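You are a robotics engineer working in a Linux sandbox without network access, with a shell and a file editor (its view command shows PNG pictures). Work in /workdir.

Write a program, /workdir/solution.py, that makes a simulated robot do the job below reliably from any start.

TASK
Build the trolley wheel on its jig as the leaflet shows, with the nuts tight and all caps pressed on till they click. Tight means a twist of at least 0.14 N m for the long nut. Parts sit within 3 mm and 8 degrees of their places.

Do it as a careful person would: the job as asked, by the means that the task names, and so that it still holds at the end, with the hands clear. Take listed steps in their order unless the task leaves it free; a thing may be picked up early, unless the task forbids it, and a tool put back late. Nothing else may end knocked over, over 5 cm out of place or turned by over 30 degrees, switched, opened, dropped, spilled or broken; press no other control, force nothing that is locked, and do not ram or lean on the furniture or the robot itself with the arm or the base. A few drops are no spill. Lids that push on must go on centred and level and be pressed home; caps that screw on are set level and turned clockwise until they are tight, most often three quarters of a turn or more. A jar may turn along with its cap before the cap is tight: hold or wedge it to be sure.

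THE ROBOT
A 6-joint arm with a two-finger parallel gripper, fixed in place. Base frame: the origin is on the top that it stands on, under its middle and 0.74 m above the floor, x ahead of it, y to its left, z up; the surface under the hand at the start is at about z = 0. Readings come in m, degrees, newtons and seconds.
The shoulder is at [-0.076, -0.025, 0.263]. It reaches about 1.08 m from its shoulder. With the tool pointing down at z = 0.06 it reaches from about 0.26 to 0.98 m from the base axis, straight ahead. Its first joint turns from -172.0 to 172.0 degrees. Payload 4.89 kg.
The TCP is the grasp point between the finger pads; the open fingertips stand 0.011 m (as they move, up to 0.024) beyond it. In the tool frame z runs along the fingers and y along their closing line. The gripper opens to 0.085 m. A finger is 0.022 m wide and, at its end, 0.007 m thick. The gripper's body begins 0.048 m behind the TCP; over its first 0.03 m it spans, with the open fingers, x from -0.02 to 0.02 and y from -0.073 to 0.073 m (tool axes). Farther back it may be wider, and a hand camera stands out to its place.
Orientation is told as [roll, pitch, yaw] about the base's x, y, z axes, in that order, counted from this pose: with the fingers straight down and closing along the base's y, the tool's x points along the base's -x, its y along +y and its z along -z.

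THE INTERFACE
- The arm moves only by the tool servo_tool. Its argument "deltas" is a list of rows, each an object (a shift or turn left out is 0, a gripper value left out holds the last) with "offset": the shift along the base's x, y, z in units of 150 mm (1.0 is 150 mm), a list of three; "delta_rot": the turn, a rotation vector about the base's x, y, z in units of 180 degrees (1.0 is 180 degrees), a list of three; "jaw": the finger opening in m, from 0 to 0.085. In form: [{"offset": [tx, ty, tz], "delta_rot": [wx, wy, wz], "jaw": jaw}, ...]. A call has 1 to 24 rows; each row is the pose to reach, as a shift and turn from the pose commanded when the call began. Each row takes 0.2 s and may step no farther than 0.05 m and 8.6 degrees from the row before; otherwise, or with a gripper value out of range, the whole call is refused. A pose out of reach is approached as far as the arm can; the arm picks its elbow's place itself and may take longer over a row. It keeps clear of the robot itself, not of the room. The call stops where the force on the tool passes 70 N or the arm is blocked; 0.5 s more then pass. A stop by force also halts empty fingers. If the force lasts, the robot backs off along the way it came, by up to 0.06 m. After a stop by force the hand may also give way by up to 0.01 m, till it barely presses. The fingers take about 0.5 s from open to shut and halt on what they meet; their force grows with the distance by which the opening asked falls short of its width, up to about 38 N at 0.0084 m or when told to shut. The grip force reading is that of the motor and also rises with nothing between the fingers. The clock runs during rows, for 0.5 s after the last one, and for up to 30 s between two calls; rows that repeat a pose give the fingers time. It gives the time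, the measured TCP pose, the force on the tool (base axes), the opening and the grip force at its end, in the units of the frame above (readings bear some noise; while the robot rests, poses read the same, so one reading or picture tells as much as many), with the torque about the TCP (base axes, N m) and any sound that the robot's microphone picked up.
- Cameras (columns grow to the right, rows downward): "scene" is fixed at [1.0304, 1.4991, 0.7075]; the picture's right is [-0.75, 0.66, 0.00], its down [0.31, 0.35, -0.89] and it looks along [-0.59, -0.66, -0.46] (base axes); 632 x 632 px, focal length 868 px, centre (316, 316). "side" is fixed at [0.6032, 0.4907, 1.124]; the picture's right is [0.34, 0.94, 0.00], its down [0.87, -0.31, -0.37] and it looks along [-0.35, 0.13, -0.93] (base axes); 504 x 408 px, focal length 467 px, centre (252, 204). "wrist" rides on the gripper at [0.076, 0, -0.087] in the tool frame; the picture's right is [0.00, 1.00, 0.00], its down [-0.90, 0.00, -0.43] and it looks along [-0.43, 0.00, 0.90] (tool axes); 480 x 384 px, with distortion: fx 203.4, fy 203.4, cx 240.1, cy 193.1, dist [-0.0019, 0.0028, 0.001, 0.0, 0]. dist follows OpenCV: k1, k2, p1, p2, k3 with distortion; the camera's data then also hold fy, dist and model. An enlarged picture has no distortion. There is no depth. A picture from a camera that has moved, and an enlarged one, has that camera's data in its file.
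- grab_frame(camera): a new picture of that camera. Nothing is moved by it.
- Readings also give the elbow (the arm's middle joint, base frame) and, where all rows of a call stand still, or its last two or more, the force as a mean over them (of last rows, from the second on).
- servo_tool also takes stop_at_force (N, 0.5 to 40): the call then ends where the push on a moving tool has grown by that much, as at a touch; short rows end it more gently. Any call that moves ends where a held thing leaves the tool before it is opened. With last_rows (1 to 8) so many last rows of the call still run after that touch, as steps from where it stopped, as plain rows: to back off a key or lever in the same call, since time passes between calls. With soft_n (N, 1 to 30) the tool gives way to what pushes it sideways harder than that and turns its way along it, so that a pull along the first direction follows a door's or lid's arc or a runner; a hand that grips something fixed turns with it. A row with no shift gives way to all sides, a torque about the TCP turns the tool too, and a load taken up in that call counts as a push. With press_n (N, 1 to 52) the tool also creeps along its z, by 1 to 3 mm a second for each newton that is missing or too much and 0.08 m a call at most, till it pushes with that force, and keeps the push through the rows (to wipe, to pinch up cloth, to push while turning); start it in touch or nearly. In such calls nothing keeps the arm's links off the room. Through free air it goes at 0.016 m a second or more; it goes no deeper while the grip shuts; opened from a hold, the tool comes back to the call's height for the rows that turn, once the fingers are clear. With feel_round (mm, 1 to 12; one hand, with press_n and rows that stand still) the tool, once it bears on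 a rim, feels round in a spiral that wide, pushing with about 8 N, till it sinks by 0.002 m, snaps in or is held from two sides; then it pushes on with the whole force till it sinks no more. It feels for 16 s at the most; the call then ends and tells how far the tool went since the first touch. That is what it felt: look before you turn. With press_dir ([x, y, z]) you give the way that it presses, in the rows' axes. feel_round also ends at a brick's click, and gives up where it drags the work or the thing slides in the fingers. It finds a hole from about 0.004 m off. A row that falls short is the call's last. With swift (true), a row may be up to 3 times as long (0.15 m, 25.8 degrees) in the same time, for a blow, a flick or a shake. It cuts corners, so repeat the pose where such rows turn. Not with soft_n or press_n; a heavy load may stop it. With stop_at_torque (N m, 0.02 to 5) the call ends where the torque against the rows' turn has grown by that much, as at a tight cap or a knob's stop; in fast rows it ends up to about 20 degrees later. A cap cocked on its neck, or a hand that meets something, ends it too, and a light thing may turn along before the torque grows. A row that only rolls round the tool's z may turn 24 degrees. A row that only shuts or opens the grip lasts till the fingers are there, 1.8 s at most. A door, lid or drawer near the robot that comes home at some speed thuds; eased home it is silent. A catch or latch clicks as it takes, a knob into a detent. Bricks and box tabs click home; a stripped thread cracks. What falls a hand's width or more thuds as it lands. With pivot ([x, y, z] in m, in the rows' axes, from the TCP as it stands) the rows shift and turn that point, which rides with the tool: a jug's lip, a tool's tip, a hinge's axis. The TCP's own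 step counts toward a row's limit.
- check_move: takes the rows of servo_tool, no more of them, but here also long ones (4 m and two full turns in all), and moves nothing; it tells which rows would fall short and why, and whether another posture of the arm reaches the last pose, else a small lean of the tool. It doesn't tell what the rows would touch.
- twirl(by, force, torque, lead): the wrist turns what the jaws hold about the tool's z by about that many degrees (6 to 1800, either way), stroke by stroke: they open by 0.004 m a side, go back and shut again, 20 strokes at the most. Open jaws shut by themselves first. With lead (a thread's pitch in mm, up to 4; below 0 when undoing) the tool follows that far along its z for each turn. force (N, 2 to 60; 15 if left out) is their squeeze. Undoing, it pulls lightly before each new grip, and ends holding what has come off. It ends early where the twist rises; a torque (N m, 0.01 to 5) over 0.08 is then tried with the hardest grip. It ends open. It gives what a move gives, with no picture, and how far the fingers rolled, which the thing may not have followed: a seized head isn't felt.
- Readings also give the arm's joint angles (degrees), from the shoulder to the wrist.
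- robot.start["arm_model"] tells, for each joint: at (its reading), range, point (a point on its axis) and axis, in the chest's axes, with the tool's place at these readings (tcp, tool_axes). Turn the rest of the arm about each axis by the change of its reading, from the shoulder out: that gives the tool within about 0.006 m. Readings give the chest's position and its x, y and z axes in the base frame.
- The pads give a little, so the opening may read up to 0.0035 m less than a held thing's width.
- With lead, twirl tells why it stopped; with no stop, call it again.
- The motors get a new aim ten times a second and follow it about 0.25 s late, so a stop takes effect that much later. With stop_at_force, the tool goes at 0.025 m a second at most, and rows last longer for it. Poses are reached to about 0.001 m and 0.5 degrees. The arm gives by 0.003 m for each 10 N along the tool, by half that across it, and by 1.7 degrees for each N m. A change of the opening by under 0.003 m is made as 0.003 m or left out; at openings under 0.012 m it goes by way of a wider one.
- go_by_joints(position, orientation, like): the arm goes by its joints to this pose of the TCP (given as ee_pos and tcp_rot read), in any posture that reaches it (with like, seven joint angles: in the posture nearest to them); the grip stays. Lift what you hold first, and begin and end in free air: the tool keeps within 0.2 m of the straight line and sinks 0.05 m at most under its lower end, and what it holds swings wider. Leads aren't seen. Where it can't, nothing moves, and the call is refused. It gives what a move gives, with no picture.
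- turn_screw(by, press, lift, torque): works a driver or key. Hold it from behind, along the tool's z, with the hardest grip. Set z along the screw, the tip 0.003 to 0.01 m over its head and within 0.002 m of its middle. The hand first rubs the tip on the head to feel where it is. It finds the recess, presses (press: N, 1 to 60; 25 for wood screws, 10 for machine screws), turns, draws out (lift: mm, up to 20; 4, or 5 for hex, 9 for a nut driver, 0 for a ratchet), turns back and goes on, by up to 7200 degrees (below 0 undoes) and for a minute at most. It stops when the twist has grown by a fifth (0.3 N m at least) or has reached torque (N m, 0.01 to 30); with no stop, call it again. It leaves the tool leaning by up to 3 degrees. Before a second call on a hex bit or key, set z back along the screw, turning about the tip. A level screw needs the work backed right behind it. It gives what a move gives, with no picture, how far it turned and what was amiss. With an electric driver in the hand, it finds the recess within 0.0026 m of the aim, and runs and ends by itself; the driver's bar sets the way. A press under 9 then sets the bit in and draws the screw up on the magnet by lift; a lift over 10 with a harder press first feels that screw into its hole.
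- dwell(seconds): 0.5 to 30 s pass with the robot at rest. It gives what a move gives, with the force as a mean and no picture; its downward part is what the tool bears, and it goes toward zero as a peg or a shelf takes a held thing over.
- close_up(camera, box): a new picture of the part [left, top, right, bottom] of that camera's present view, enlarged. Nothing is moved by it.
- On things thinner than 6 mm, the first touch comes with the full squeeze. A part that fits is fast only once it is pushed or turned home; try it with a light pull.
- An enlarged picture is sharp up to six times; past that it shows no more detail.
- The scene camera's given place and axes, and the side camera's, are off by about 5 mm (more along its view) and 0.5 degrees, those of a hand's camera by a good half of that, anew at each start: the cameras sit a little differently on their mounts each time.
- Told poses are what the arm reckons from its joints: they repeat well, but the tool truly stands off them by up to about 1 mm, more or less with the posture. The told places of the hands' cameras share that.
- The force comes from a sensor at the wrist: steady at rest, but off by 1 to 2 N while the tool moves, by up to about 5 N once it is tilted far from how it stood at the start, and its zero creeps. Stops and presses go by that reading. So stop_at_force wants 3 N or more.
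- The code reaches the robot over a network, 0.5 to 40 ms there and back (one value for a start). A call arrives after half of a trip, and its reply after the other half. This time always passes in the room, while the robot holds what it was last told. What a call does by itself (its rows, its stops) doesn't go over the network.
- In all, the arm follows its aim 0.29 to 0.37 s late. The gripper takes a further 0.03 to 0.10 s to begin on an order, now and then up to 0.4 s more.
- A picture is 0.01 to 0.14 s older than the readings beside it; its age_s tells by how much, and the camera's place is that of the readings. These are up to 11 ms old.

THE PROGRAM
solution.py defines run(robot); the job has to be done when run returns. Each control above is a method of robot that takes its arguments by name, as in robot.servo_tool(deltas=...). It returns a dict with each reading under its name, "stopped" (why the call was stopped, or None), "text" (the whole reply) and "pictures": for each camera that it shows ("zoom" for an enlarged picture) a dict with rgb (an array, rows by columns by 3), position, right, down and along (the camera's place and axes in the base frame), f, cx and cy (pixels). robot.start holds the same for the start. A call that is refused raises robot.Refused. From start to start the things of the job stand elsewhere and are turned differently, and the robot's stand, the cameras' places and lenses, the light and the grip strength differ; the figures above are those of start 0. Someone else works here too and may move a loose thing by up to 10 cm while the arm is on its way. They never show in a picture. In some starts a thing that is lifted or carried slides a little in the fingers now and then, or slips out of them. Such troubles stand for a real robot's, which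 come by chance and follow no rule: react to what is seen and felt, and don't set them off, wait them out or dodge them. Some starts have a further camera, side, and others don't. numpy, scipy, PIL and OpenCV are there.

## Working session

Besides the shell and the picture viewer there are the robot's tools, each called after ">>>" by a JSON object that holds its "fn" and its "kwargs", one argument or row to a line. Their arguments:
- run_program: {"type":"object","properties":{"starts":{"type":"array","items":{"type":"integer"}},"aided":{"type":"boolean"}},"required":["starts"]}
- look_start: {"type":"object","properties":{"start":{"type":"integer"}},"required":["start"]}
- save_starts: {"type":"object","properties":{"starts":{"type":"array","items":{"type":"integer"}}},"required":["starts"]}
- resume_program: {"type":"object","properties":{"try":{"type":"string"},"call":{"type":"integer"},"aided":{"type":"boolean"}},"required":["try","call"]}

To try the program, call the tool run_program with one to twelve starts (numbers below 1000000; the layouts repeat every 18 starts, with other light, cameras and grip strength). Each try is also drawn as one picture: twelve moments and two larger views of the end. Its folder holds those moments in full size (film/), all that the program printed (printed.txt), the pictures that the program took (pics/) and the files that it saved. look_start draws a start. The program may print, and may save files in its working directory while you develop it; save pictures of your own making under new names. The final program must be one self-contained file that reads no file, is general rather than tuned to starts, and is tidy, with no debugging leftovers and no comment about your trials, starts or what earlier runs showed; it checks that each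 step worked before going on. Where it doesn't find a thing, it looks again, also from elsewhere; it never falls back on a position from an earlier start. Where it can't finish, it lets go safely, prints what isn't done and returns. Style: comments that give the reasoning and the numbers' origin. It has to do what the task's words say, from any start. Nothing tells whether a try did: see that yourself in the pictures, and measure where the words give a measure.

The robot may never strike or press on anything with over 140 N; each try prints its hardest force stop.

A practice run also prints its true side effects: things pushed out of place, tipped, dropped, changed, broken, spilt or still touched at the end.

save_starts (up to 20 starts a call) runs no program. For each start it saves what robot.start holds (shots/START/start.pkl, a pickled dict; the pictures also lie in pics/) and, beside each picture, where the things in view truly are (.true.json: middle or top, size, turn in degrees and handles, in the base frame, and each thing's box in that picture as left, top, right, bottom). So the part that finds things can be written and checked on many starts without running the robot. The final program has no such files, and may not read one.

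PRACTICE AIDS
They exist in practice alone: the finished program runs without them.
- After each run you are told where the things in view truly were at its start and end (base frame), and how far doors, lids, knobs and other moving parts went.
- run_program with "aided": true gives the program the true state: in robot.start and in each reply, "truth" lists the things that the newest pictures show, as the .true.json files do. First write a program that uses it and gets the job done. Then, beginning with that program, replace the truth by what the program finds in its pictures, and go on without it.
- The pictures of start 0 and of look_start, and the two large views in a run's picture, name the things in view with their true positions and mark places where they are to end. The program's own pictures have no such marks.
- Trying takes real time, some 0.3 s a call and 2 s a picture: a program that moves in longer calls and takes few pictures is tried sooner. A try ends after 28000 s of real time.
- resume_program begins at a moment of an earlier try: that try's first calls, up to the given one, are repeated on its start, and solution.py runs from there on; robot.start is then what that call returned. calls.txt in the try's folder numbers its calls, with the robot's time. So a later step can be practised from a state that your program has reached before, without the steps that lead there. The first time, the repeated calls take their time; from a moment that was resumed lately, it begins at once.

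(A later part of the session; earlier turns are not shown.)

```bash
cd /workdir && cat src/50_bench.py
```

```text
# ---------------------------------------------------------------- the hand among the things

class Thing:
    """A shape at a pose."""

    def __init__(self, shape, pose):
        self.shape, self.pose = shape, pose

    def __iter__(self):
        return iter((self.shape, self.pose))

    @property
    def middle(self):
        return apply(self.pose, self.shape.middle)

    @property
    def skin(self):
        return apply(self.pose, self.shape.skin)

    @property
    def rest(self):
        """The tilt at which it would come to rest: on its foot, on its side or on its head."""
        return 90 * round(tilt_of(self.pose) / 90) * self.shape.small

    @property
    def flipped(self):
        return Thing(self.shape, self.pose @ shift(z=self.shape.height) @ turn(X * np.pi))


def hand_boxes(opening, width):
    """The room that the hand takes while it shuts from an opening to a width.

    Each row is a box in the tool frame that runs back without end: x from and to, |y| from and
    to, and the z of its front. The sizes are from the gripper's data and from pictures of it.
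    """
    inner, outer, tips = width / 2, opening / 2, fingertip_reach(width)
    return np.array([(-0.011, 0.011, inner, outer + 0.007, tips),  # pads
                     (-0.0075, 0.0075, inner, outer + 0.0135, tips - 0.005),  # their backs
                     (-0.014, 0.014, inner, outer + 0.032, tips - 0.038),  # linkage
                     (-0.02, 0.02, -0.073, 0.073, -0.048), (-0.045, 0.045, -0.073, 0.073, -0.078),  # body
                     (0.045, 0.1, -0.025, 0.025, -0.068),  # camera
                     (-0.06, 0.06, -0.06, 0.06, -0.15)])  # wrist


@lru_cache
def hand_points(opening, width):
    return np.array([(x, side * y, front - back) for x0, x1, y0, y1, front in hand_boxes(opening, width)
                     for x, y in product(np.linspace(x0, x1, 4), np.linspace(y0, y1, 5))
                     for side, back in product((1, -1), np.linspace(0, 0.05, 4))])


def clearance(points, tool, opening, width):
    """The gap between the hand and the points that stand higher than its lowest corner."""
    lowest = apply(tool, hand_points(opening, width))[:, 2].min()
    if lowest < 0.2 * MM:
        return -1.0
    x, y, z = apply(inverse(tool), points[points[:, 2] > lowest - 0.7 * MM]).T
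    return min(np.max([x0 - x, x - x1, y0 - np.abs(y), np.abs(y) - y1, z - front], 0).min(initial=1)
               for x0, x1, y0, y1, front in hand_boxes(opening, width))


# A way to place the hand. Its cost counts like millimetres of missing clearance.
Option = namedtuple("Option", "cost tool opening width part", defaults=(Arm.OPEN, Arm.OPEN, None))


class Room:
    """What stands where, and how the hand gets about among it."""

    def __init__(self, arm, jig):
        self.arm, self.jig = arm, jig
        self.fixed = [Thing(JIG, jig), Thing(STAND, np.eye(4))]  # then the rack and the leaflet
        self.built, self.loose = [], []
        self.tried = []  # the hand's poses at all grasps so far

    @property
    def tyre_room(self):
        return Thing(TYRE, raised(self.jig, 0.041))

    @property
    def things(self):
        return self.fixed + self.built + self.loose

    def near(self, point, distance, without=None):
        return [thing for thing in self.things if thing is not without
                and np.linalg.norm((thing.middle - point)[:2]) < distance + thing.shape.size]

    def filled(self, points, without=None):
        """Which points lie in the bench or in a thing."""
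        inside = [thing.shape.contains(apply(inverse(thing.pose), points))
                  for thing in self.things if thing is not without and thing.shape is not LEAFLET]
        return np.any([points[..., 2] < 0, *inside], 0)

    def roofs(self, points):
        """The jig, robot's plate and wheel parts that stand over any of these points or within 5 mm
        of that: each with the pairs of a point and a point of the thing above it."""
        tree, found = cKDTree(points[:, :2]), []
        for roof in self.fixed[:2] + self.built:
            pairs = tree.sparse_distance_matrix(cKDTree(roof.skin[:, :2]), 0.005, output_type="ndarray")
            under, over = points[pairs["i"]], roof.skin[pairs["j"]]
            above = over[:, 2] > np.maximum(under[:, 2], 0.03)
            if above.any():
                found.append((roof, under[above], over[above]))
        return found

    def withdrawn(self, tool, opening, height):
        """The hand drawn up in the plane of its pads, which is how they get onto and off a part.
        From under a roof it goes back along the fingers, the way that is known to be clear."""
        hand = hand_points(opening, opening)
        if not self.roofs(apply(tool, hand)):
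            up = Z - tool[:3, 1] * tool[2, 1]
            return shift(*up * height / up[2]) @ tool
        steps = [tool @ shift(z=height / tool[2, 2] - farther) for farther in np.arange(0, 0.3, 0.01)]
        return next((back for back in steps if not self.roofs(apply(back, hand))), steps[0])

    def at_ease(self, point):
        """The nearest place where the upright hand has room in height: 0.38 to 0.85 m from the axis."""
        out = point[:2] - self.arm.axis
        return np.r_[self.arm.axis + out * np.clip(np.linalg.norm(out), 0.38, 0.85) / np.linalg.norm(out), point[2]]

    def ranked(self, options, without=None, also=(), least=0.7 * MM):
        """The options that touch nothing, the best first; 8 mm of clearance are enough."""
        if not options:
            return
        around = options[0].tool[:3, 3]
        points = np.vstack([thing.skin for thing in (*self.near(around, 0.5, without), *also)])
        points = points[points[:, 2] > 0.3 * (np.linalg.norm((points - around)[:, :2], axis=1) - 0.28)]
        queue = []
        for k, option in enumerate(options):
            roll = self.arm.wrist_roll(option.tool)
            if abs(roll) < 162:
                cost = option.cost + abs(roll - self.arm.wrist_roll(self.arm.aim)) / 180 + max(abs(roll) - 130, 0) / 30
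                if option.part:  # a grasp that is wanted a second time has failed, so another is better
                    cost += 6 * sum(np.linalg.norm((tool - option.tool)[:3, 3]) < 0.006
                                    and abs(tool[:, 1] @ option.tool[:, 1]) > 0.95 for tool in self.tried)
                heapq.heappush(queue, (cost, False, k))
        while queue:  # the clearance is slow to work out, so only the leading option gets it
            cost, checked, k = heapq.heappop(queue)
            if checked:
                yield options[k]
            elif (gap := clearance(points, *options[k][1:4])) > least:
                heapq.heappush(queue, (cost + max(8 - gap / MM, 0) ** 2 / 4, True, k))

    def reachable(self, options, without=None, **terms):
        """Those of the ranked options that the arm can reach from above."""
        missed = []
        for option in self.ranked(options, without, **terms):
            if len(missed) < 25 and not any(np.abs(option.tool - tool).max() < 0.02 for tool in missed):
                if self.arm.reaches([raised(option.tool, 0.03), option.tool]):
                    yield option
                else:
                    missed.append(option.tool)

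    def choose(self, options, without=None, **terms):
        return next(self.reachable(options, without, **terms), None)

    def travel(self, target, jaw=None, exact=False):
        """Up, across and down, no higher than the things on the way need: what slips out of the
        fingers then has only a short way to fall."""
        arm, cell, margin = self.arm, 5 * MM, 15 * MM

        def cells(points):
            return tuple(np.clip(points[:, :2] / cell + 250, 0, 499).astype(int).T)

        points = np.vstack([thing.skin for thing in self.things])
        relief = np.full((500, 500), 0.005, np.float32)
        np.maximum.at(relief, cells(points), points[:, 2])
        relief = cv2.dilate(relief, cv2.getStructuringElement(cv2.MORPH_ELLIPSE, (9, 9)))
        probes = hand_points(max(arm.opening, jaw or 0), min(arm.opening, jaw or 1))
        if arm.held:
            probes = np.vstack([probes, arm.held.skin[::7]])
        step = step_between(arm.aim, target)
        swing = abs(arm.wrist_roll(target) - arm.wrist_roll(arm.aim)) * DEG + np.linalg.norm(step[3:5])
        count = int((np.linalg.norm(step[:2]) + 0.15 * swing) / 0.02) + 3
        poses = arm.between(arm.aim, target, np.linspace(0, 1, count))
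        levels = np.array([pose[2, 3] + max((relief[cells(at)] + margin - at[:, 2]).max(), 0)
                           for pose in poses for at in [apply(pose, probes)]])
        # One rise and one fall, each a step wider than needed, since the arm cuts corners.
        levels = np.minimum(np.maximum.accumulate(levels), np.maximum.accumulate(levels[::-1])[::-1])
        levels = np.max([levels, np.r_[levels[1:], 0], np.r_[0, levels[:-1]]], 0)
        corners = [raised(pose, level - pose[2, 3]) for pose, level in zip(poses, levels)]
        arm.go([corners[0], *corners, corners[-1], target], jaw, exact=exact)

    def views_of(self, thing, count=2, slack=0.008):
        """Close-ups of a thing from places well apart, which together give its depth."""
        arm, middle, size = self.arm, thing.middle, thing.shape.size
        marks = apply(thing.pose, np.c_[circle_of(thing.shape.radius, 6), np.full(6, thing.shape.height)])
        options = []
        for yaw, (ahead, lean), aside in product(range(0, 360, 30), ((0, 0), (0.05, 0), (-0.08, 30)), (0, -0.06, 0.06)):
            place = self.at_ease(middle + apply(spin(yaw), [ahead, aside, 0]))
            tool = tool_pose([*place[:2], max(middle[2] + 0.07, 0.13) + 1.2 * size], yaw, lean)
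            lens = tool @ arm.camera
            right, down, depth = apply(inverse(lens), middle)
            rays = marks[:, None] + (lens[:3, 3] - marks[:, None]) * np.linspace(0.02, 0.6, 40)[:, None]
            # Lower in the picture than this, the fingers get in the way.
            if abs(right) + size < 0.95 * depth and -0.8 * depth + size < down < 0.18 * depth:
                hidden = self.filled(rays, thing).any(1).mean()
                cost = 20 * hidden + lean / 10 + 15 * apart(lens, shift(*middle)) + 5 * apart(tool, arm.aim)
                options.append(Option(cost, tool))
        views = []
        for _ in range(count):
            option = self.choose([option for option in options
                                  if all(apart(option.tool @ arm.camera, view.pose) > 0.095 for view in views)])
            if option is None:
                raise Trouble(f"there is no way to look at the {thing.shape.name}")
            self.travel(option.tool, arm.OPEN)
            views.append(arm.look(middle, size + slack))
        return views


# ---------------------------------------------------------------- finding the parts

# Each shape's colour, and the radii in mm between which it shows that colour from above.
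LOOKS = {RACK: ("dark", 0, 65), HUB: ("bright", 22, 52), DOME: ("red", 25, 70), DISH: ("red", 25, 70),
         TYRE: ("dark", 72, 105), HUB_CAP: ("dark", 0, 21), BEARING: ("red", 8.4, 11.6), WASHER: ("bright", 5, 10),
         SPACER: ("gold", 0, 8), NUT: ("gold", 0, 8), STUD_CAP: ("gold", 0, 8)}
# What comes to rest on its side, with its axis that high.
ROLLING = {NUT: 8.5 * MM, SPACER: SPACER.radius, STUD_CAP: STUD_CAP.radius, HUB_CAP: HUB_CAP.radius}
# How far each shape may be found tilted: propped on something, on its side or on its head.
TILTS = dict.fromkeys(LOOKS, 60) | {NUT: 90, SPACER: 90, BEARING: 90, STUD_CAP: 180, HUB_CAP: 180}


def resting_poses(shape, foot):
    """The ways in which a shape can stand, and lie, with its middle over this point."""
    step = 10 if shape is NUT else 5
    families = [[shift(*foot) @ spin(yaw) for yaw in range(0, shape.symmetry or 1, step)]]
    if shape in ROLLING:
        families.append([shift(*foot + Z * ROLLING[shape]) @ spin(yaw) @ turn(X * 90 * DEG) @ shift(*-shape.middle)
                         for yaw in range(0, 360 if shape in CAPS else 180, 15)])
    if shape in CAPS:
        families.append([Thing(shape, shift(*foot)).flipped.pose])
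    return families


# The dish's places along a way, the direction onto the rack at its end, and the small parts on it.
Lane = namedtuple("Lane", "cost places inward in_way")


class Bench(Room):
    """Keeps track of the parts. Its frame has x along the bench, away from the robot."""

    def __init__(self, arm):
        super().__init__(arm, calibrate(arm, find_jig(arm)))
        outward = heading(self.jig[:2, 3] - arm.axis)
        self.frame = shift(*self.jig[:3, 3]) @ spin(outward + wrap(yaw_of(self.jig) + 45 - outward, 90))
        view = arm.look(self.jig[:3, 3], 0.16)
        colours = tints(view.rgb).reshape(-1, 3)
        self.wood = np.median(colours[colours[:, 2] < np.median(colours[:, 2]) + 0.05], 0)
        self.front = yaw_of(self.frame) - 90
        self.refuted = []  # things that a close look didn't bear out
        self.survey([RACK])
        if not self.loose:
            raise Trouble("the washer rack wasn't found")
        rack = self.loose.pop()
        if apply(inverse(rack.pose), self.jig[:3, 3])[0] > 0:  # its posts are on the jig's side
            rack.pose = rack.pose @ spin(180)
        # The rack lies toward the bench's front; the leaflet stands at the back, 0.19 m off or more.
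        self.front = yaw_of(self.frame) + 90 * np.sign(apply(inverse(self.frame), rack.middle)[1])
        self.fixed += [rack, Thing(LEAFLET, shift(*self.jig[:3, 3]) @ spin(self.front + 90) @ shift(y=0.19))]

    def tinged(self, view, colour):
        """How much each pixel has of a colour. Against the wood, the tints are about (0.4, 0.2, 0.3)
        for steel, (-0.8, 0.2, 0.3) for rubber, (0, -0.7, 0.2) for red and (0, 0, -0.7) for brass."""
        light, green, blue = np.moveaxis(tints(view.rgb) - self.wood, -1, 0)
        if colour == "gold":
            return ramp(blue, -0.15, -0.4)
        if colour == "red":
            return ramp(green, -0.15, -0.4)
        grey = ramp(blue, 0.06, 0.16) * ramp(green, -0.15, 0)
        return grey * (ramp(light, -0.3, 0) if colour == "bright" else ramp(light, -0.1, -0.9))

    def spots(self, view, look, least):
        """Points at the bench's level behind the patches of a picture that have this look."""
        colour, inner, outer = look
        cell = max(1, outer / 20)
        line = np.arange(-400, 400, cell) * MM
        grid = level_grid(shift(*view.eye[:2]), line, line, 0.015)
        half = int((1.25 * outer + 10) / cell)
        radius = np.hypot(*np.mgrid[-half:half + 1, -half:half + 1]) * cell
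        face, around = (radius >= inner) & (radius <= outer), (radius > 1.15 * outer + 5) & (radius < half * cell)
        patches = view.sample(self.tinged(view, colour), grid)
        if not self.built:  # the jig's yellow blocks
            from_jig = view.on_level(view.project(grid), 0.05) - self.jig[:3, 3]
            patches[np.linalg.norm(from_jig[..., :2], axis=-1) < 0.058] = 0
        score = cv2.filter2D(patches, -1, face / face.sum() - around / around.sum())
        forward = (grid - self.jig[:3, 3]) @ spin(self.front)[:3, 0]
        score[(forward < -0.2) | (forward > 0.24) | ~view.shows(grid, 8)] = 0  # the leaflet and the floor
        return grid.reshape(-1, 3)[peaks(score, least, int(outer / cell) * 2 + 1)[:16]]

    def feet(self, eye, spot, shape, supports):
        """Where a shape that is seen in line with this spot may rest: on the bench, or on the first
        thing that this line or one just beside it meets."""
        face = Z * 0.7 * shape.height

        def on_line(level):
            return spot + (eye - spot) * (level + face[2] - spot[2]) / (eye[2] - spot[2]) - face

        levels = [0.0]
        line = np.array([on_line(level) for level in np.arange(0.12, 0, -0.5 * MM)])
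        for offset in ((0, 0), *circle_of(8 * MM, 4)) if shape.small and supports else ():
            hits = np.any([other.contains(apply(inverse(pose), line + [*offset, 0])) for other, pose in supports], 0)
            level = line[hits.argmax(), 2] + 0.5 * MM if hits.any() else 0.0
            if all(abs(level - known) > 3 * MM for known in levels):
                levels.append(level)
        if shape is WASHER and any(abs(level - 0.008) < MM for level in levels):
            levels.append(0.017)  # on one of the rack's posts
        return [on_line(level) for level in levels]

    def screens(self, point, without=None):
        """The things that may hide or bear something at this point."""
        return [thing for thing in self.near(point, 0.06, without) if thing.shape not in (LEAFLET, STAND)]

    def resting_fit(self, view, shapes, spot, span, others):
        """The pose, match and shape that best explain a spot as something that rests flat."""
        return max(((*best_fit(view, shape, guesses, span, LEVEL_WAYS, others), shape) for shape in shapes
                    for foot in self.feet(view.eye, spot, shape, others) for guesses in resting_poses(shape, foot)),
                   key=lambda fit: fit[1])

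    def inspect(self, thing, shapes):
        """What is at this thing's place, measured from close by; None if it is none of the shapes."""
        span = 0.008 + 0.3 * thing.shape.size
        views = self.views_of(thing, slack=span)
        others, eye = self.screens(thing.middle, thing), views[0].eye
        face = thing.middle + Z * 0.2 * thing.shape.height
        spot = eye + (face - eye) * (0.015 - eye[2]) / (face[2] - eye[2])
        flat, match, shape = self.resting_fit(views[0], shapes, spot, span, others)
        if match < 0.8:  # a spot at a picture's rim is farther off
            flat, match, shape = max((flat, match, shape), self.resting_fit(views[0], shapes, spot, 2 * span, others),
                                     key=lambda fit: fit[1])
        second, again = best_fit(views[1], shape, [flat], 0.003, LEVEL_WAYS, others)
        pose, match = nudged(flat, step_between(flat, second) / 2), (match + again) / 2 * (apart(flat, second) < 0.0025)
        if match < 0.8:
            for other in shapes:
                askew, first = askew_fit(views[0], other, thing.middle, span, others, TILTS[other])
                askew, again = triangulate(views, other, askew, others)
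                # Its freedom alone gains a little, even for something that does rest flat.
                if (first + again) / 2 > match + 0.1 and (match < 0.5 or other is not shape
                                                          or np.abs(askew - flat)[2].max() > 0.06):
                    pose, match, shape = askew, (first + again) / 2, other
        trace("inspect", views, shape, pose, match, others)
        sunk = min(apply(pose, shape.skin)[:, 2].min(), 0)  # depth is the least sure, and the bench sets a limit
        found = Thing(shape, raised(pose, -sunk if sunk > -0.004 else 0))
        skin = found.skin[::3]
        rests = self.filled(skin - Z * 0.005, thing).any() and self.filled(skin + Z * 0.003, thing).mean() < 0.1
        return found if match > (0.55 if rests else 0.8) else None

    def known(self, point, eye, shape):
        """Whether a known thing accounts for the colour of this shape in line with the point."""
        colour, sight = LOOKS[shape][0], (point - eye) / np.linalg.norm(point - eye)
        line = point - sight * np.arange(0.16, -0.02, -0.001)[:, None]
        for thing in self.loose + self.built:
            beside = np.linalg.norm(np.cross(thing.middle - eye, sight))
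            if LOOKS[thing.shape][0] == colour and beside < 0.9 * thing.shape.size:
                local = apply(inverse(thing.pose), line)
                hits = thing.shape.contains(local)
                if thing.shape is HUB:  # the pin and the bearing in its bore are steel, too
                    hits |= (np.hypot(local[:, 0], local[:, 1]) < 0.016) & (local[:, 2] < 0.048)
                # The line to a large ring's spot goes through its hole.
                in_sight = not self.filled(line[:hits.argmax()], thing).any() if hits.any() else not shape.small
                if thing.shape.small or in_sight:
                    return True
        return False

    def add(self, found):
        """Note a loose thing, unless it is known already or is a bearing or the spacer on the pin."""
        if found is None or (found.shape in (BEARING, SPACER) and apart(found.pose, self.jig) < 0.005):
            return
        if not any(np.linalg.norm(found.middle - thing.middle) < min(found.shape.radius, thing.shape.radius)
                   for thing in self.loose + self.built if LOOKS[thing.shape] == LOOKS[found.shape]):
            self.loose.append(found)

    def scan(self, view, wanted, least):
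        """Add the wanted things that this picture leads to. Gives the spots that stay unexplained."""
        doubts = []
        for look in sorted({LOOKS[shape] for shape in wanted}, key=lambda look: -look[2]):
            shapes = [shape for shape in LOOKS if LOOKS[shape] == look]
            size = shapes[0].size
            for spot in self.spots(view, look, least):
                if set(self.missing(wanted)) & set(shapes) and not self.known(spot, view.eye, shapes[0]):
                    span = 0.008 + 0.25 * size
                    close, others = self.arm.look(spot, 1.2 * size + span), self.screens(spot)
                    pose, match, shape = self.resting_fit(close, shapes, spot, span, others)
                    trace("scan", [close], shape, pose, match, others)
                    # Wrong shapes match up to 0.65 where they are small and 0.35 where they are large.
                    if match > (0.72 if shape.small else 0.55) and not any(
                            wrong.shape is shape and apart(wrong.pose, pose) < size for wrong in self.refuted):
                        self.add(Thing(shape, pose))
                    else:
                        foot = max(self.feet(view.eye, spot, shape, others)[:2], key=lambda foot: foot[2])
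                        doubts.append((match, Thing(shape, shift(*foot)), shapes, view.eye))
        return doubts

    def missing(self, wanted):
        left = list(wanted)
        for thing in self.loose:
            if thing.shape in left:
                left.remove(thing.shape)
        return left

    def outlooks(self, stops):
        """The hand at these places along the bench, looking across it from one side or the other."""
        return [tool_pose(self.at_ease(apply(self.frame, [along, -0.04 * side, 0.24])), yaw_of(self.frame) + 90 * side)
                for along, side in stops]

    def peeks(self):
        """The hand leaning in from all round the wheel, to see under it."""
        leaning = tool_pose([-0.16, 0, 0.15], 0, 30)
        for yaw in range(0, 360, 60) if len(self.built) > 2 else ():  # from the lower rim half on
            option = self.choose([Option(abs(off), self.frame @ spin(yaw + off) @ leaning) for off in (0, -20, 20)])
            if option:
                yield option.tool

    def survey(self, wanted, needed=None):
        """Forget the loose things and find them anew. While one that is needed is missing, a second
        round looks from elsewhere and follows fainter leads, and a third looks under the wheel."""
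        self.loose = []
        rounds = ((0.35, self.outlooks(((0, 1), (0.3, 1), (-0.15, 1), (-0.1, -1), (0.1, -1), (0.3, -1)))),
                  (0.12, self.outlooks(((0.2, -1), (0, -1), (-0.05, 1), (0.15, 1), (0.4, 1)))),
                  (0.12, self.peeks()))
        for least, tools in rounds:
            doubts, visited = [], []
            for tool in tools:
                if not self.missing(wanted):
                    return
                with suppress(Trouble):
                    self.travel(tool, self.arm.OPEN)
                    doubts += self.scan(self.arm.look(apply(tool, [0.02, 0, 0.24]), 0.22), wanted, least)
            # Large things come first, as small ones may lie on them.
            for _, thing, shapes, eye in sorted(doubts, key=lambda doubt: (doubt[1].shape.small, -doubt[0])):
                if (set(self.missing(wanted)) & set(shapes) and RACK not in shapes
                        and sum(other.shape in shapes for other in visited) < 6
                        and not self.known(thing.middle, eye, thing.shape)
                        and all(apart(thing.pose, other.pose) > 0.012 for other in visited)):
                    visited.append(thing)
                    with suppress(Trouble):
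                        self.add(self.inspect(thing, shapes))
            wanted = [shape for shape in wanted if needed in (shape, None)]

    def pin_down(self, thing):
        """Measure a thing anew before it is touched; someone may have moved it."""
        found = self.inspect(thing, [thing.shape])
        if found is None:
            self.refuted.append(thing)
            raise Trouble(f"the {thing.shape.name} isn't where it was")
        thing.pose = found.pose
        # Where a small part lies, the leaflet doesn't stand.
        for leaflet in self.fixed[3:] if thing.shape.small else ():
            overlap = apply(inverse(leaflet.pose), thing.skin)[:, 1].max() + 0.006
            leaflet.pose = leaflet.pose @ shift(y=max(overlap, 0))

    def lane(self, dish):
        """How the dish is best drawn onto the rack, until its middle is 20 mm short of the edge."""
        rack, lanes = self.fixed[2], []
        hurdles = np.vstack([thing.skin for thing in self.near(rack.middle, 1, dish) if not thing.shape.small])
        hurdles = cKDTree(hurdles[(hurdles[:, 2] > 0.01) & (hurdles[:, 2] < 0.1), :2])
        for (yaw, edge), along in product(((0, 0.0675), (90, 0.093), (270, 0.093)), np.arange(-0.04, 0.041, 0.01)):
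            end = rack.pose @ spin(yaw) @ shift(edge + 0.02, along)
            places = np.linspace(dish.pose[:3, 3] * [1, 1, 0], end[:3, 3], 12)
            blocked = max(DISH.radius + 0.008 - hurdles.query(places[3:, :2])[0].min(), 0)
            in_way = [thing for thing in self.loose if thing.shape.small and np.linalg.norm(
                (places - thing.middle)[:, :2], axis=1).min() < DISH.radius + thing.shape.size + 0.004]
            cost = 20 * blocked + apart(dish.pose, end) + abs(along) / 2 + 0.04 * len(in_way)
            lanes.append(Lane(cost, places, -end[:3, 0], in_way))
        return min(lanes, key=lambda lane: lane.cost)

    def bare_spots(self, thing):
        """The four best places for a part: with room round it even once the tyre is on, and well in
        from the bench's edge."""
        frame = shift(*self.jig[:3, 3]) @ spin(self.front)
        spots = level_grid(frame, np.arange(-0.15, 0.151, 0.01), np.arange(-0.5, 0.5, 0.01), 0).reshape(-1, 3)
        taken = self.things + [Thing(DISH, shift(*place)) for other in self.loose if other.shape is DISH
                               for place in self.lane(other).places]
        points = np.vstack([other.skin[::3, :2] for other in taken if other.shape is not STAND])
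        room = cKDTree(points).query(spots[:, :2])[0] - thing.shape.size
        if thing.shape.small:
            room = np.minimum(room, np.linalg.norm(spots - self.jig[:3, 3], axis=1) - 0.18)
        awkward = np.array([np.linalg.norm(self.at_ease(spot) - spot) for spot in spots]) - thing.shape.radius
        forward = apply(inverse(frame), spots)[:, 0]
        cost = 0.04 * np.linalg.norm(spots - thing.middle, axis=1) + 0.15 * np.maximum(forward - 0.05, 0)
        worth = np.minimum(room, 0.05) - cost - np.maximum(awkward, 0)
        for _ in range(4):
            yield (best := spots[np.argmax(worth)])
            worth[np.linalg.norm(spots - best, axis=1) < 0.08] = -1
```

```bash
cd /workdir && cat src/60_hands.py
```

```text
# ---------------------------------------------------------------- taking and setting down

# How an upright part is held, in mm: the width between the pads, how far off its axis that is, the
# fingertips' heights over its foot, how much wider the fingers come down, the yaws that suit, and
# by how many degrees the fingers point inward.
Hold = namedtuple("Hold", "width offset levels spread yaws cant", defaults=(0,))
ANY_YAW = range(0, 360, 15)
HOLDS = {
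    HUB: Hold(40, 0, (22,), 16, range(45, 360, 90)),  # by the boss, between the studs
    BEARING: Hold(28, 0, (3,), 12, ANY_YAW),
    SPACER: Hold(19, 0, (8,), 12, ANY_YAW),
    DOME: Hold(49.8, 42.1, (10,), 10, ANY_YAW),  # from the middle hole to the wall
    TYRE: Hold(42.5, 88.8, (17,), 24, ANY_YAW),  # by its wall, so that it stays round
    # From the middle hole to the flange, 18 mm higher: closing along that slope, it needs little friction.
    DISH: Hold(60.5, 47.3, (5.3, 6.3, 7.3, 8.3, 9.3), 8, ANY_YAW, -17),
    WASHER: Hold(22, 0, (-1.5, 0.4), 10, ANY_YAW),  # on a post, or lying flat
    NUT: Hold(17, 0, (15,), 12, range(0, 360, 60)),
    STUD_CAP: Hold(17, 0, (4.5,), 12, ANY_YAW),
    HUB_CAP: Hold(47.4, 0, (8, 14), 12, ANY_YAW),
}
WALL_PINCH = Hold(12.5, 65, (10,), 10, ANY_YAW, 25)  # bears only half of the dish: it would swing
STANDING_LEAN = 30  # a lying part is taken at this lean and is upright at -60; more and the camera hits the bench


def tips_at(point, yaw, lean, opening):
    return tool_pose(point, yaw, lean) @ shift(z=-fingertip_reach(opening))


def grasps(thing, leans=(0,), slides=(0,), hold=None):
    """The ways to take a thing as it is. Leaning, off-middle and narrow ones are for tight places."""
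    shape, hold, options = thing.shape, hold or HOLDS[thing.shape], []
    spreads = {hold.spread * MM: 0, hold.spread * MM / 2: 3}
    if thing.rest == 90:
        axis = thing.pose[:3, 2]
        for yaw, lean, slide, depth, spread in product((0, 90, 180, 270), leans, slides, (5, 3, 0), spreads):
            by_ends = yaw % 180 > 0
            width, along = (shape.height, np.cross(Z, axis)) if by_ends else (2 * shape.radius, axis)
            # Only flat, upright ends hold without the tips getting below the middle.
            if (abs(axis[2]) < 0.2 and (depth or shape not in CAPS)) if by_ends else depth:
                point = thing.middle + (along * slide - Z * (depth - abs(lean) / 10)) * MM
                tool = tips_at(point, heading(axis) + yaw, lean, width)
                cost = (8 - depth if by_ends else 10 - 2 * depth) + abs(lean) / 8 + abs(slide) / 2 + spreads[spread]
                options.append(Option(cost, tool, width + spread, width, thing))
        return options
    width = hold.width * MM
    foot, levels = (thing.flipped.pose, (shape.height / MM / 2,)) if thing.rest else (thing.pose, hold.levels)
    for yaw, side, level, spread, lean, slide in product(hold.yaws, {hold.offset, -hold.offset}, levels, spreads,
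                                                         (0,) if shape is WASHER else leans, slides):
        # A leaning pad's lower corner has to keep off the ground, so that corner takes the part.
        corner = np.sign(lean) * max(11 - (level - 1) / np.sin(abs(lean) * DEG), 0) if lean else 0
        tool = (foot @ spin(yaw) @ shift(0, side * MM, level * MM) @ turn(-X * np.sign(side) * hold.cant * DEG)
                @ tips_at(np.zeros(3), 0, lean, width) @ shift(x=(slide - corner) * MM))
        if not (lean and slide):
            cost = 5 * levels.index(level) + (180 - tilt_of(tool)) / 6 + abs(slide) / 2 + spreads[spread]
            options.append(Option(cost, tool, width + spread, width, thing))
    return options


def standing_grasps(thing):
    """The ways to take a lying part so that a quarter turn of the hand stands it on its foot."""
    shape, options = thing.shape, []
    for part, spread in product([thing] if shape in CAPS else [thing, thing.flipped], (12, 6)):
        # The leaning pads' corners stand 5.5 mm below and 9.5 mm beyond the middle of the tips.
        point = apply(part.pose, [0, 0, max(shape.height / 2, 10.7 * MM)]) - Z * min(shape.radius - 7.6 * MM, 5 * MM)
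        point[2] = max(point[2], thing.middle[2] - ROLLING.get(shape, shape.radius) + 6.5 * MM)
        width = 2 * shape.radius
        options.append(Option(3 * (spread < 12), tips_at(point, heading(-part.pose[:3, 2]), STANDING_LEAN, width),
                              width + spread * MM, width, part))
    return options


def aligning(start, end):
    """The least turn that takes one direction to another."""
    normal = np.cross(start, end)
    return turn(normal * np.arctan2(np.linalg.norm(normal), start @ end) / (np.linalg.norm(normal) + 1e-12))


class Hands:
    """Takes parts from the bench however they lie, and sets them down again."""

    def __init__(self, bench):
        self.bench, self.arm = bench, bench.arm
        self.width = 0.0  # the opening at which the fingers last shut on a part
        self.empty = 0.0  # and the one under which that part is gone

    def grasp(self, thing, option):
        """Shut the fingers on a loose thing as the option says."""
        arm, bench, shape = self.arm, self.bench, thing.shape
        hand = apply(option.tool, hand_points(option.opening, option.width))
        above = max(thing.skin[:, 2].max(), 0.025) + 0.012 - hand[:, 2].min()
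        start = bench.withdrawn(option.tool, option.opening, above)
        bench.tried.append(option.tool)
        bench.travel(start, option.opening)
        view, others = arm.look(thing.middle, shape.size + 0.008), bench.screens(thing.middle, thing)
        # From aslant, an error in height shows as much as one in place.
        freedom = LEVEL_WAYS + ways([Z * 0.002 * np.sin(tilt_of(option.tool) * DEG)])
        pose, match = best_fit(view, shape, [option.part.pose], 0.005, freedom, others)
        trace("glance", [view], shape, pose, match, others)
        if len(view.visible_edges(*option.part, others)[0]) < 0.4 * len(view.visible_edges(*option.part)[0]):
            pose = option.part.pose  # too much of it is hidden from here
        elif match < 0.4:
            raise Trouble(f"the {shape.name} has moved")
        start, tool = (pose @ inverse(option.part.pose) @ planned for planned in (start, option.tool))
        arm.go([start], exact=True)
        short = arm.feel(tool)
        if shape in (DISH, WASHER) and short < 0.002 and bench.filled(hand - Z * 0.002, thing).any():
            # These are gripped right at the ground, so the tips have to bear on it as they shut:
            # with 5 N for the dish and with 20 N, or they ride up on its chamfer, for a washer.
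            arm.feel(raised(tool, -0.006))
            pressed = raised(arm.pose, -0.01 if shape is WASHER else -0.0025)
            arm.call("servo_tool", deltas=arm.rows([pressed] * 2))
            arm.aim = pressed
        note("   down", np.round(step_between(tool, arm.pose)[:3] * 1e3, 1), "cost", option.cost)
        if short > 0.002:
            raise Trouble(f"the fingers met something beside the {shape.name}")
        bite = 0.004 if shape is WASHER else FULL_BITE  # the full force squeezes a washer out of the tips
        # The pads give by up to 3.5 mm, and a nut may roll from its corners onto its flats.
        if not -0.68 * bite < arm.squeeze(option.width, bite) - option.width < 0.0035:
            raise Trouble(f"the fingers shut to {arm.opening:.4f} m, not on the {shape.name}")
        bench.loose.remove(thing)
        arm.held = Thing(shape, inverse(arm.pose) @ pose)
        self.width, self.empty = arm.opening, max(arm.opening - 0.005, option.width - 0.68 * bite)

    def pick(self, thing, option):
        self.grasp(thing, option)
        self.lift()
        self.check_hold()

    def lift(self):
        """Lift the held part, first drawing it and the fingers out from under any roof."""
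        arm, held, start = self.arm, self.arm.held, self.arm.pose
        points = apply(start, np.vstack([held.skin, hand_points(self.width, self.width)]))
        middle, way = apply(start, held.middle), np.zeros(2)
        height = clear = 0.028  # over the rack's posts and the small parts
        for roof, under, over in self.bench.roofs(points) if middle[2] < 0.045 else ():
            height = np.clip((over - under)[:, 2].min() - 0.003, 0.002, height)
            away = (middle - np.clip(middle, roof.skin.min(0), roof.skin.max(0)) if roof.shape is STAND
                    else middle - roof.middle)[:2]
            away /= np.linalg.norm(away)
            overhang = (over[:, :2] @ away).max() - (under[:, :2] @ away).min()
            way = max(way, away * (overhang + 0.022), key=np.linalg.norm)
        arm.go([raised(start, height), shift(*way, height) @ start, shift(*way, clear) @ start], stride=0.012)

    def check_hold(self):
        """See how the part sits in the fingers: it may have slid, dipped, or swung about the closing line."""
        arm, shape = self.arm, self.arm.held.shape
        if arm.opening < self.empty:
            raise Trouble(f"the {shape.name} slipped out of the fingers")
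        expected = arm.pose @ arm.held.pose
        across, closing, along = arm.pose[:3, :3].T
        pivot = arm.tips - along * 0.005
        view = arm.look(apply(expected, shape.middle), shape.size + 0.008)
        rolls, fits = range(-30, 30, 10) if shape is NUT else (0,), []
        freedom = ways([across * 0.003, closing * 0.002, along * 0.002], np.eye(3) * 0.05)
        # Against a background of its own colour a wrong attitude may match better by chance: by
        # up to 0.2 for a round cap. So the larger changes start with a handicap.
        for axis, swings, span, handicap in ((closing, (0,), 0.002, 0), (across, range(-12, 13, 2), 0.002, 0.03),
                                             (closing, range(-90, 91, 6), 0.006, 0.2 if shape in CAPS else 0.1)):
            guesses = [shift(*pivot) @ turn(axis * swing * DEG) @ shift(*-pivot) @ expected @ spin(roll)
                       for swing in swings for roll in rolls]
            fits.append((*best_fit(view, shape, guesses, span, freedom, slides=(across, closing)), handicap))
            if fits[-1][1] > 0.7:
                break
        pose, match, _ = max(fits, key=lambda fit: fit[1] - fit[2])
        trace("held", [view], shape, pose, match, guess=expected)
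        note("   held d", np.round(arm.pose[:3, :3].T @ (apply(pose, shape.middle) - apply(expected, shape.middle)) * 1e3, 1), "rot", np.round(arm.pose[:3, :3].T @ step_between(expected, pose)[3:] / DEG, 1), "w %.1f" % (arm.opening * 1e3))
        if match < 0.4:
            raise Trouble(f"the {shape.name} can't be made out in the fingers")
        arm.held.pose = inverse(arm.pose) @ pose

    def let_go(self, gap):
        """Open by so much and come up clear."""
        arm = self.arm
        arm.held = None
        arm.go([self.bench.withdrawn(arm.aim, arm.grip(arm.opening + gap), 0.035)], stride=0.012)

    def leaning_cost(self, tool):
        """A hand that leans far is best kept toward the bench's open front."""
        back = -tool[:3, 2]
        return 4 * (back[2] < 0.7) * (1 - back @ spin(self.bench.front)[:3, 0])

    def put_down(self, rest):
        """Set the held part on a bare spot: on its foot (0), its side (90) or its head (180)."""
        arm, bench, held = self.arm, self.bench, self.arm.held
        opening = self.width + 0.008

        def resting(tool, spot):
            axis = (tool @ held.pose)[:3, 2]
            if rest != 90:
                level = aligning(axis, Z * np.cos(rest * DEG))
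            elif axis[2] < -0.7:  # off its head, the way round that brings the camera up
                level = aligning(axis, tool[:3, 0] * [1, 1, 0])
            else:  # what lies far askew needn't be quite level; it settles as the fingers open
                level = turn(np.clip(rotvec_of(aligning(axis, axis * [1, 1, 0])), -0.3, 0.3))
            tool = level @ tool
            lowest = min(apply(tool, held.skin)[:, 2].min() - 0.3 * MM,
                         apply(tool, hand_points(opening, self.width))[:, 2].min() - 0.5 * MM)
            return shift(*(spot - apply(tool, held.middle))[:2], -lowest) @ tool

        def handy(option):
            """Whether the leaning hand will get at the lying part, even with the tyre on."""
            part = Thing(held.shape, option.tool @ held.pose)
            return rest != 90 or bench.choose(standing_grasps(part), also=[bench.tyre_room], least=0.005)

        for spot in bench.bare_spots(Thing(held.shape, arm.pose @ held.pose)):
            options = [Option(self.leaning_cost(tool), tool, opening, self.width)
                       for yaw in ANY_YAW for tool in [resting(spin(yaw) @ arm.aim, spot)]]
            if option := next(filter(handy, bench.reachable(options)), None) or bench.choose(options):
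                break
        else:
            raise Trouble(f"there is no place to set the {held.shape.name} down")
        bench.travel(raised(option.tool, 0.03))
        try:
            self.check_hold()
        except Trouble:  # what is felt but not seen is still set down
            if arm.opening < self.empty:
                raise
        tool = resting(arm.aim, spot)
        arm.go([raised(tool, 0.03)])
        arm.feel(raised(tool, -0.001))
        thing = Thing(held.shape, arm.pose @ held.pose)
        self.let_go(0.008)
        bench.loose.append(thing)
        return thing

    def free(self):
        """After a trouble: set down what is still held, else just open, and come up."""
        arm = self.arm
        if arm.held and arm.opening > self.empty:
            self.lift()
            self.put_down(Thing(arm.held.shape, arm.pose @ arm.held.pose).rest)
        else:
            self.let_go(0.005)

    def uncover(self, thing):
        """Move away what rests on a thing."""
        tree = cKDTree(thing.skin)
        for other in list(self.bench.loose):
            if (other is not thing and other.middle[2] > thing.middle[2] + 0.005 and other.shape.small
                    and tree.query(other.skin[::5], distance_upper_bound=0.003)[0].min() < 0.003):
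                self.bench.pin_down(other)
                self.set_aside(other)

    def set_aside(self, thing, depth=2):
        """Move a small part to a bare spot. If it is hemmed in, a loose neighbour goes first (to
        this depth), or else the part is dragged clear."""
        self.uncover(thing)
        hold = HOLDS[thing.shape]
        hold = hold._replace(levels=(*hold.levels, hold.levels[0] + thing.shape.height / MM / 4))
        snug = hold._replace(spread=6, yaws=hold.yaws if thing.shape is NUT else range(0, 360, 5))
        for _ in range(8):
            option = (self.bench.choose(grasps(thing, (0, -30, 25, 38, -50), (0, -4, 4, -8, 8), hold), thing)
                      or self.bench.choose(grasps(thing, slides=range(-8, 9), hold=snug), thing))
            if option:
                self.pick(thing, option)
                return self.put_down(thing.rest)
            if not (depth and self.move_neighbour(thing, depth - 1)):
                self.drag(thing)
            self.bench.pin_down(thing)
        raise Trouble(f"the fingers can't get at the {thing.shape.name}")

    def move_neighbour(self, thing, depth=1):
        """Set the nearest small part beside this thing aside, if there is one."""
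        others = [other for other in self.bench.near(thing.middle, thing.shape.size + 0.03, thing)
                  if other in self.bench.loose and other.shape.small]
        if others:
            nearest = min(others, key=lambda other: np.linalg.norm(other.middle - thing.middle))
            self.bench.pin_down(nearest)
            self.set_aside(nearest, depth)
        return bool(others)

    def way_out(self, thing):
        """The level shift and turn that take a hemmed-in part to where the fingers have more room."""
        bench, middle = self.bench, thing.middle
        out = (middle - bench.jig[:3, 3]) * [1, 1, 0]
        if bench.built and np.linalg.norm(out) < 0.064 and middle[2] > 0.06:
            # In the wheel they only fit midway between two studs, 47 mm out, closing across the radius.
            yaw = heading(out) + wrap(yaw_of(bench.built[0].pose) + 45 - heading(out), 90)
            twist = wrap(yaw - heading(thing.pose[:3, 2]), 90 if thing.shape in CAPS else 180) * (thing.rest == 90)
            return np.r_[apply(spin(yaw), X * 0.047) - out, Z * twist * DEG]
        points = np.vstack([other.skin for other in bench.near(middle, 1, thing)])
        squash = [1, 1, 0.3]  # what hangs overhead hinders the hand, too
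        hurdles = cKDTree(points[points[:, 2] > middle[2] - 0.005] * squash)
        return max(np.pad(circle_of(0.025, 24), ((0, 0), (0, 4))),
                   key=lambda way: hurdles.query(np.linspace(middle, middle + 2 * way[:3], 8) * squash)[0].sum())

    def drag(self, thing):
        """Bear on a part with the shut fingertips, with about 5 N, and draw it along."""
        arm, bench, way = self.arm, self.bench, self.way_out(thing)
        top = shift(*thing.middle[:2], thing.skin[:, 2].max())
        halfway, carry = (nudged(top, way * share) @ inverse(top) for share in (0.5, 1))
        options = []
        for yaw, lean, offset in product(ANY_YAW, (0, 38, -50), (np.zeros(2), *circle_of(6, 8))):
            tool = top @ tips_at([*offset * MM, 0], yaw, lean, 0) @ shift(x=-0.011 * np.sign(lean))
            options.append(Option(abs(lean) / 8 + np.hypot(*offset) / 2, tool, 0, 0))
        # It needn't get all the way, but the fingers should have room for as much of it as may be.
        for there in (halfway, carry):
            clear = bench.ranked([option._replace(tool=there @ option.tool) for option in options], thing)
            options += [option._replace(tool=inverse(there) @ option.tool, cost=option.cost - 20) for option in clear]
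        option = bench.choose(options, thing)
        if option is None:
            raise Trouble(f"the fingers can't get at the {thing.shape.name}")
        bench.travel(bench.withdrawn(option.tool, 0, 0.02), 0, exact=True)
        if arm.feel(option.tool @ shift(z=0.004)) < 0.008:
            pressed = raised(arm.pose, -0.0025)
            arm.move([pressed] * 2)
            arm.move([halfway @ pressed, carry @ pressed], stride=0.003, stop_at_force=10)
        note("   drag", np.round(way[:2] * 1e3, 1), round(way[5] / DEG), "cost", option.cost, arm.force)
        arm.go([bench.withdrawn(arm.aim, 0, 0.03)], stride=0.012)

    def prop_up(self, dish):
        """Lying flat, the dish offers a finger in its hole only 3 mm. So one side is lifted and
        drawn onto the rack's edge, while the other slides on the bench."""
        arm, bench = self.arm, self.bench
        _, (*_, end), inward, in_way = bench.lane(dish)
        for other in in_way:
            if other in bench.loose:
                bench.pin_down(other)
                self.set_aside(other)
        option = bench.choose([option for option in grasps(dish, hold=WALL_PINCH)
                               if (option.tool[:3, 3] - dish.middle) @ inward > 0.072], dish)
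        if option is None:
            raise Trouble(f"the fingers can't get at the {DISH.name}")
        self.grasp(dish, option)
        centre = (arm.pose @ arm.held.pose)[:3, 3]
        heel = centre - inward * 0.064
        tipped = shift(*heel) @ turn(np.cross(inward, Z) * 9 * DEG) @ shift(*-heel) @ arm.aim
        arm.go([tipped, shift(*(end - centre)[:2]) @ tipped], stride=0.01)
        dish.pose = arm.pose @ arm.held.pose
        self.let_go(0.012)
        bench.loose.append(dish)

    def fetch(self, shape):
        """Take a part so that it can be set on the wheel."""
        bench = self.bench
        parts = [thing for thing in bench.loose if thing.shape is shape]
        if not parts:
            raise Trouble(f"no {shape.name} is to be seen")
        thing = min(parts, key=lambda part: apart(part.pose, bench.jig))
        for _ in range(8):
            bench.pin_down(thing)
            self.uncover(thing)
            # Far out, only a leaning hand can still lift.
            far = np.linalg.norm(thing.middle[:2] - self.arm.axis) > 0.95
            if thing.rest == 90:
                options = standing_grasps(thing) if abs(tilt_of(thing.pose) - 90) < 8 else []
            else:
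                options = grasps(thing, (STANDING_LEAN if thing.rest else 25 * far,))
            # Stretched out or folded up, the arm can hardly lift.
            option = bench.choose([option._replace(cost=option.cost + 100 * np.linalg.norm(
                bench.at_ease(option.tool[:3, 3]) - option.tool[:3, 3])) for option in options], thing)
            if option:
                self.pick(thing, option)
                if shape is NUT or not thing.rest:  # a lying nut goes straight onto its stud
                    return
                thing = self.put_down(thing.rest - 90)
            elif shape.small:
                thing = self.set_aside(thing)
            elif shape is DISH and tilt_of(thing.pose) < 4:
                self.prop_up(thing)
            elif not self.move_neighbour(thing):
                break
        raise Trouble(f"the {shape.name} couldn't be taken")
```

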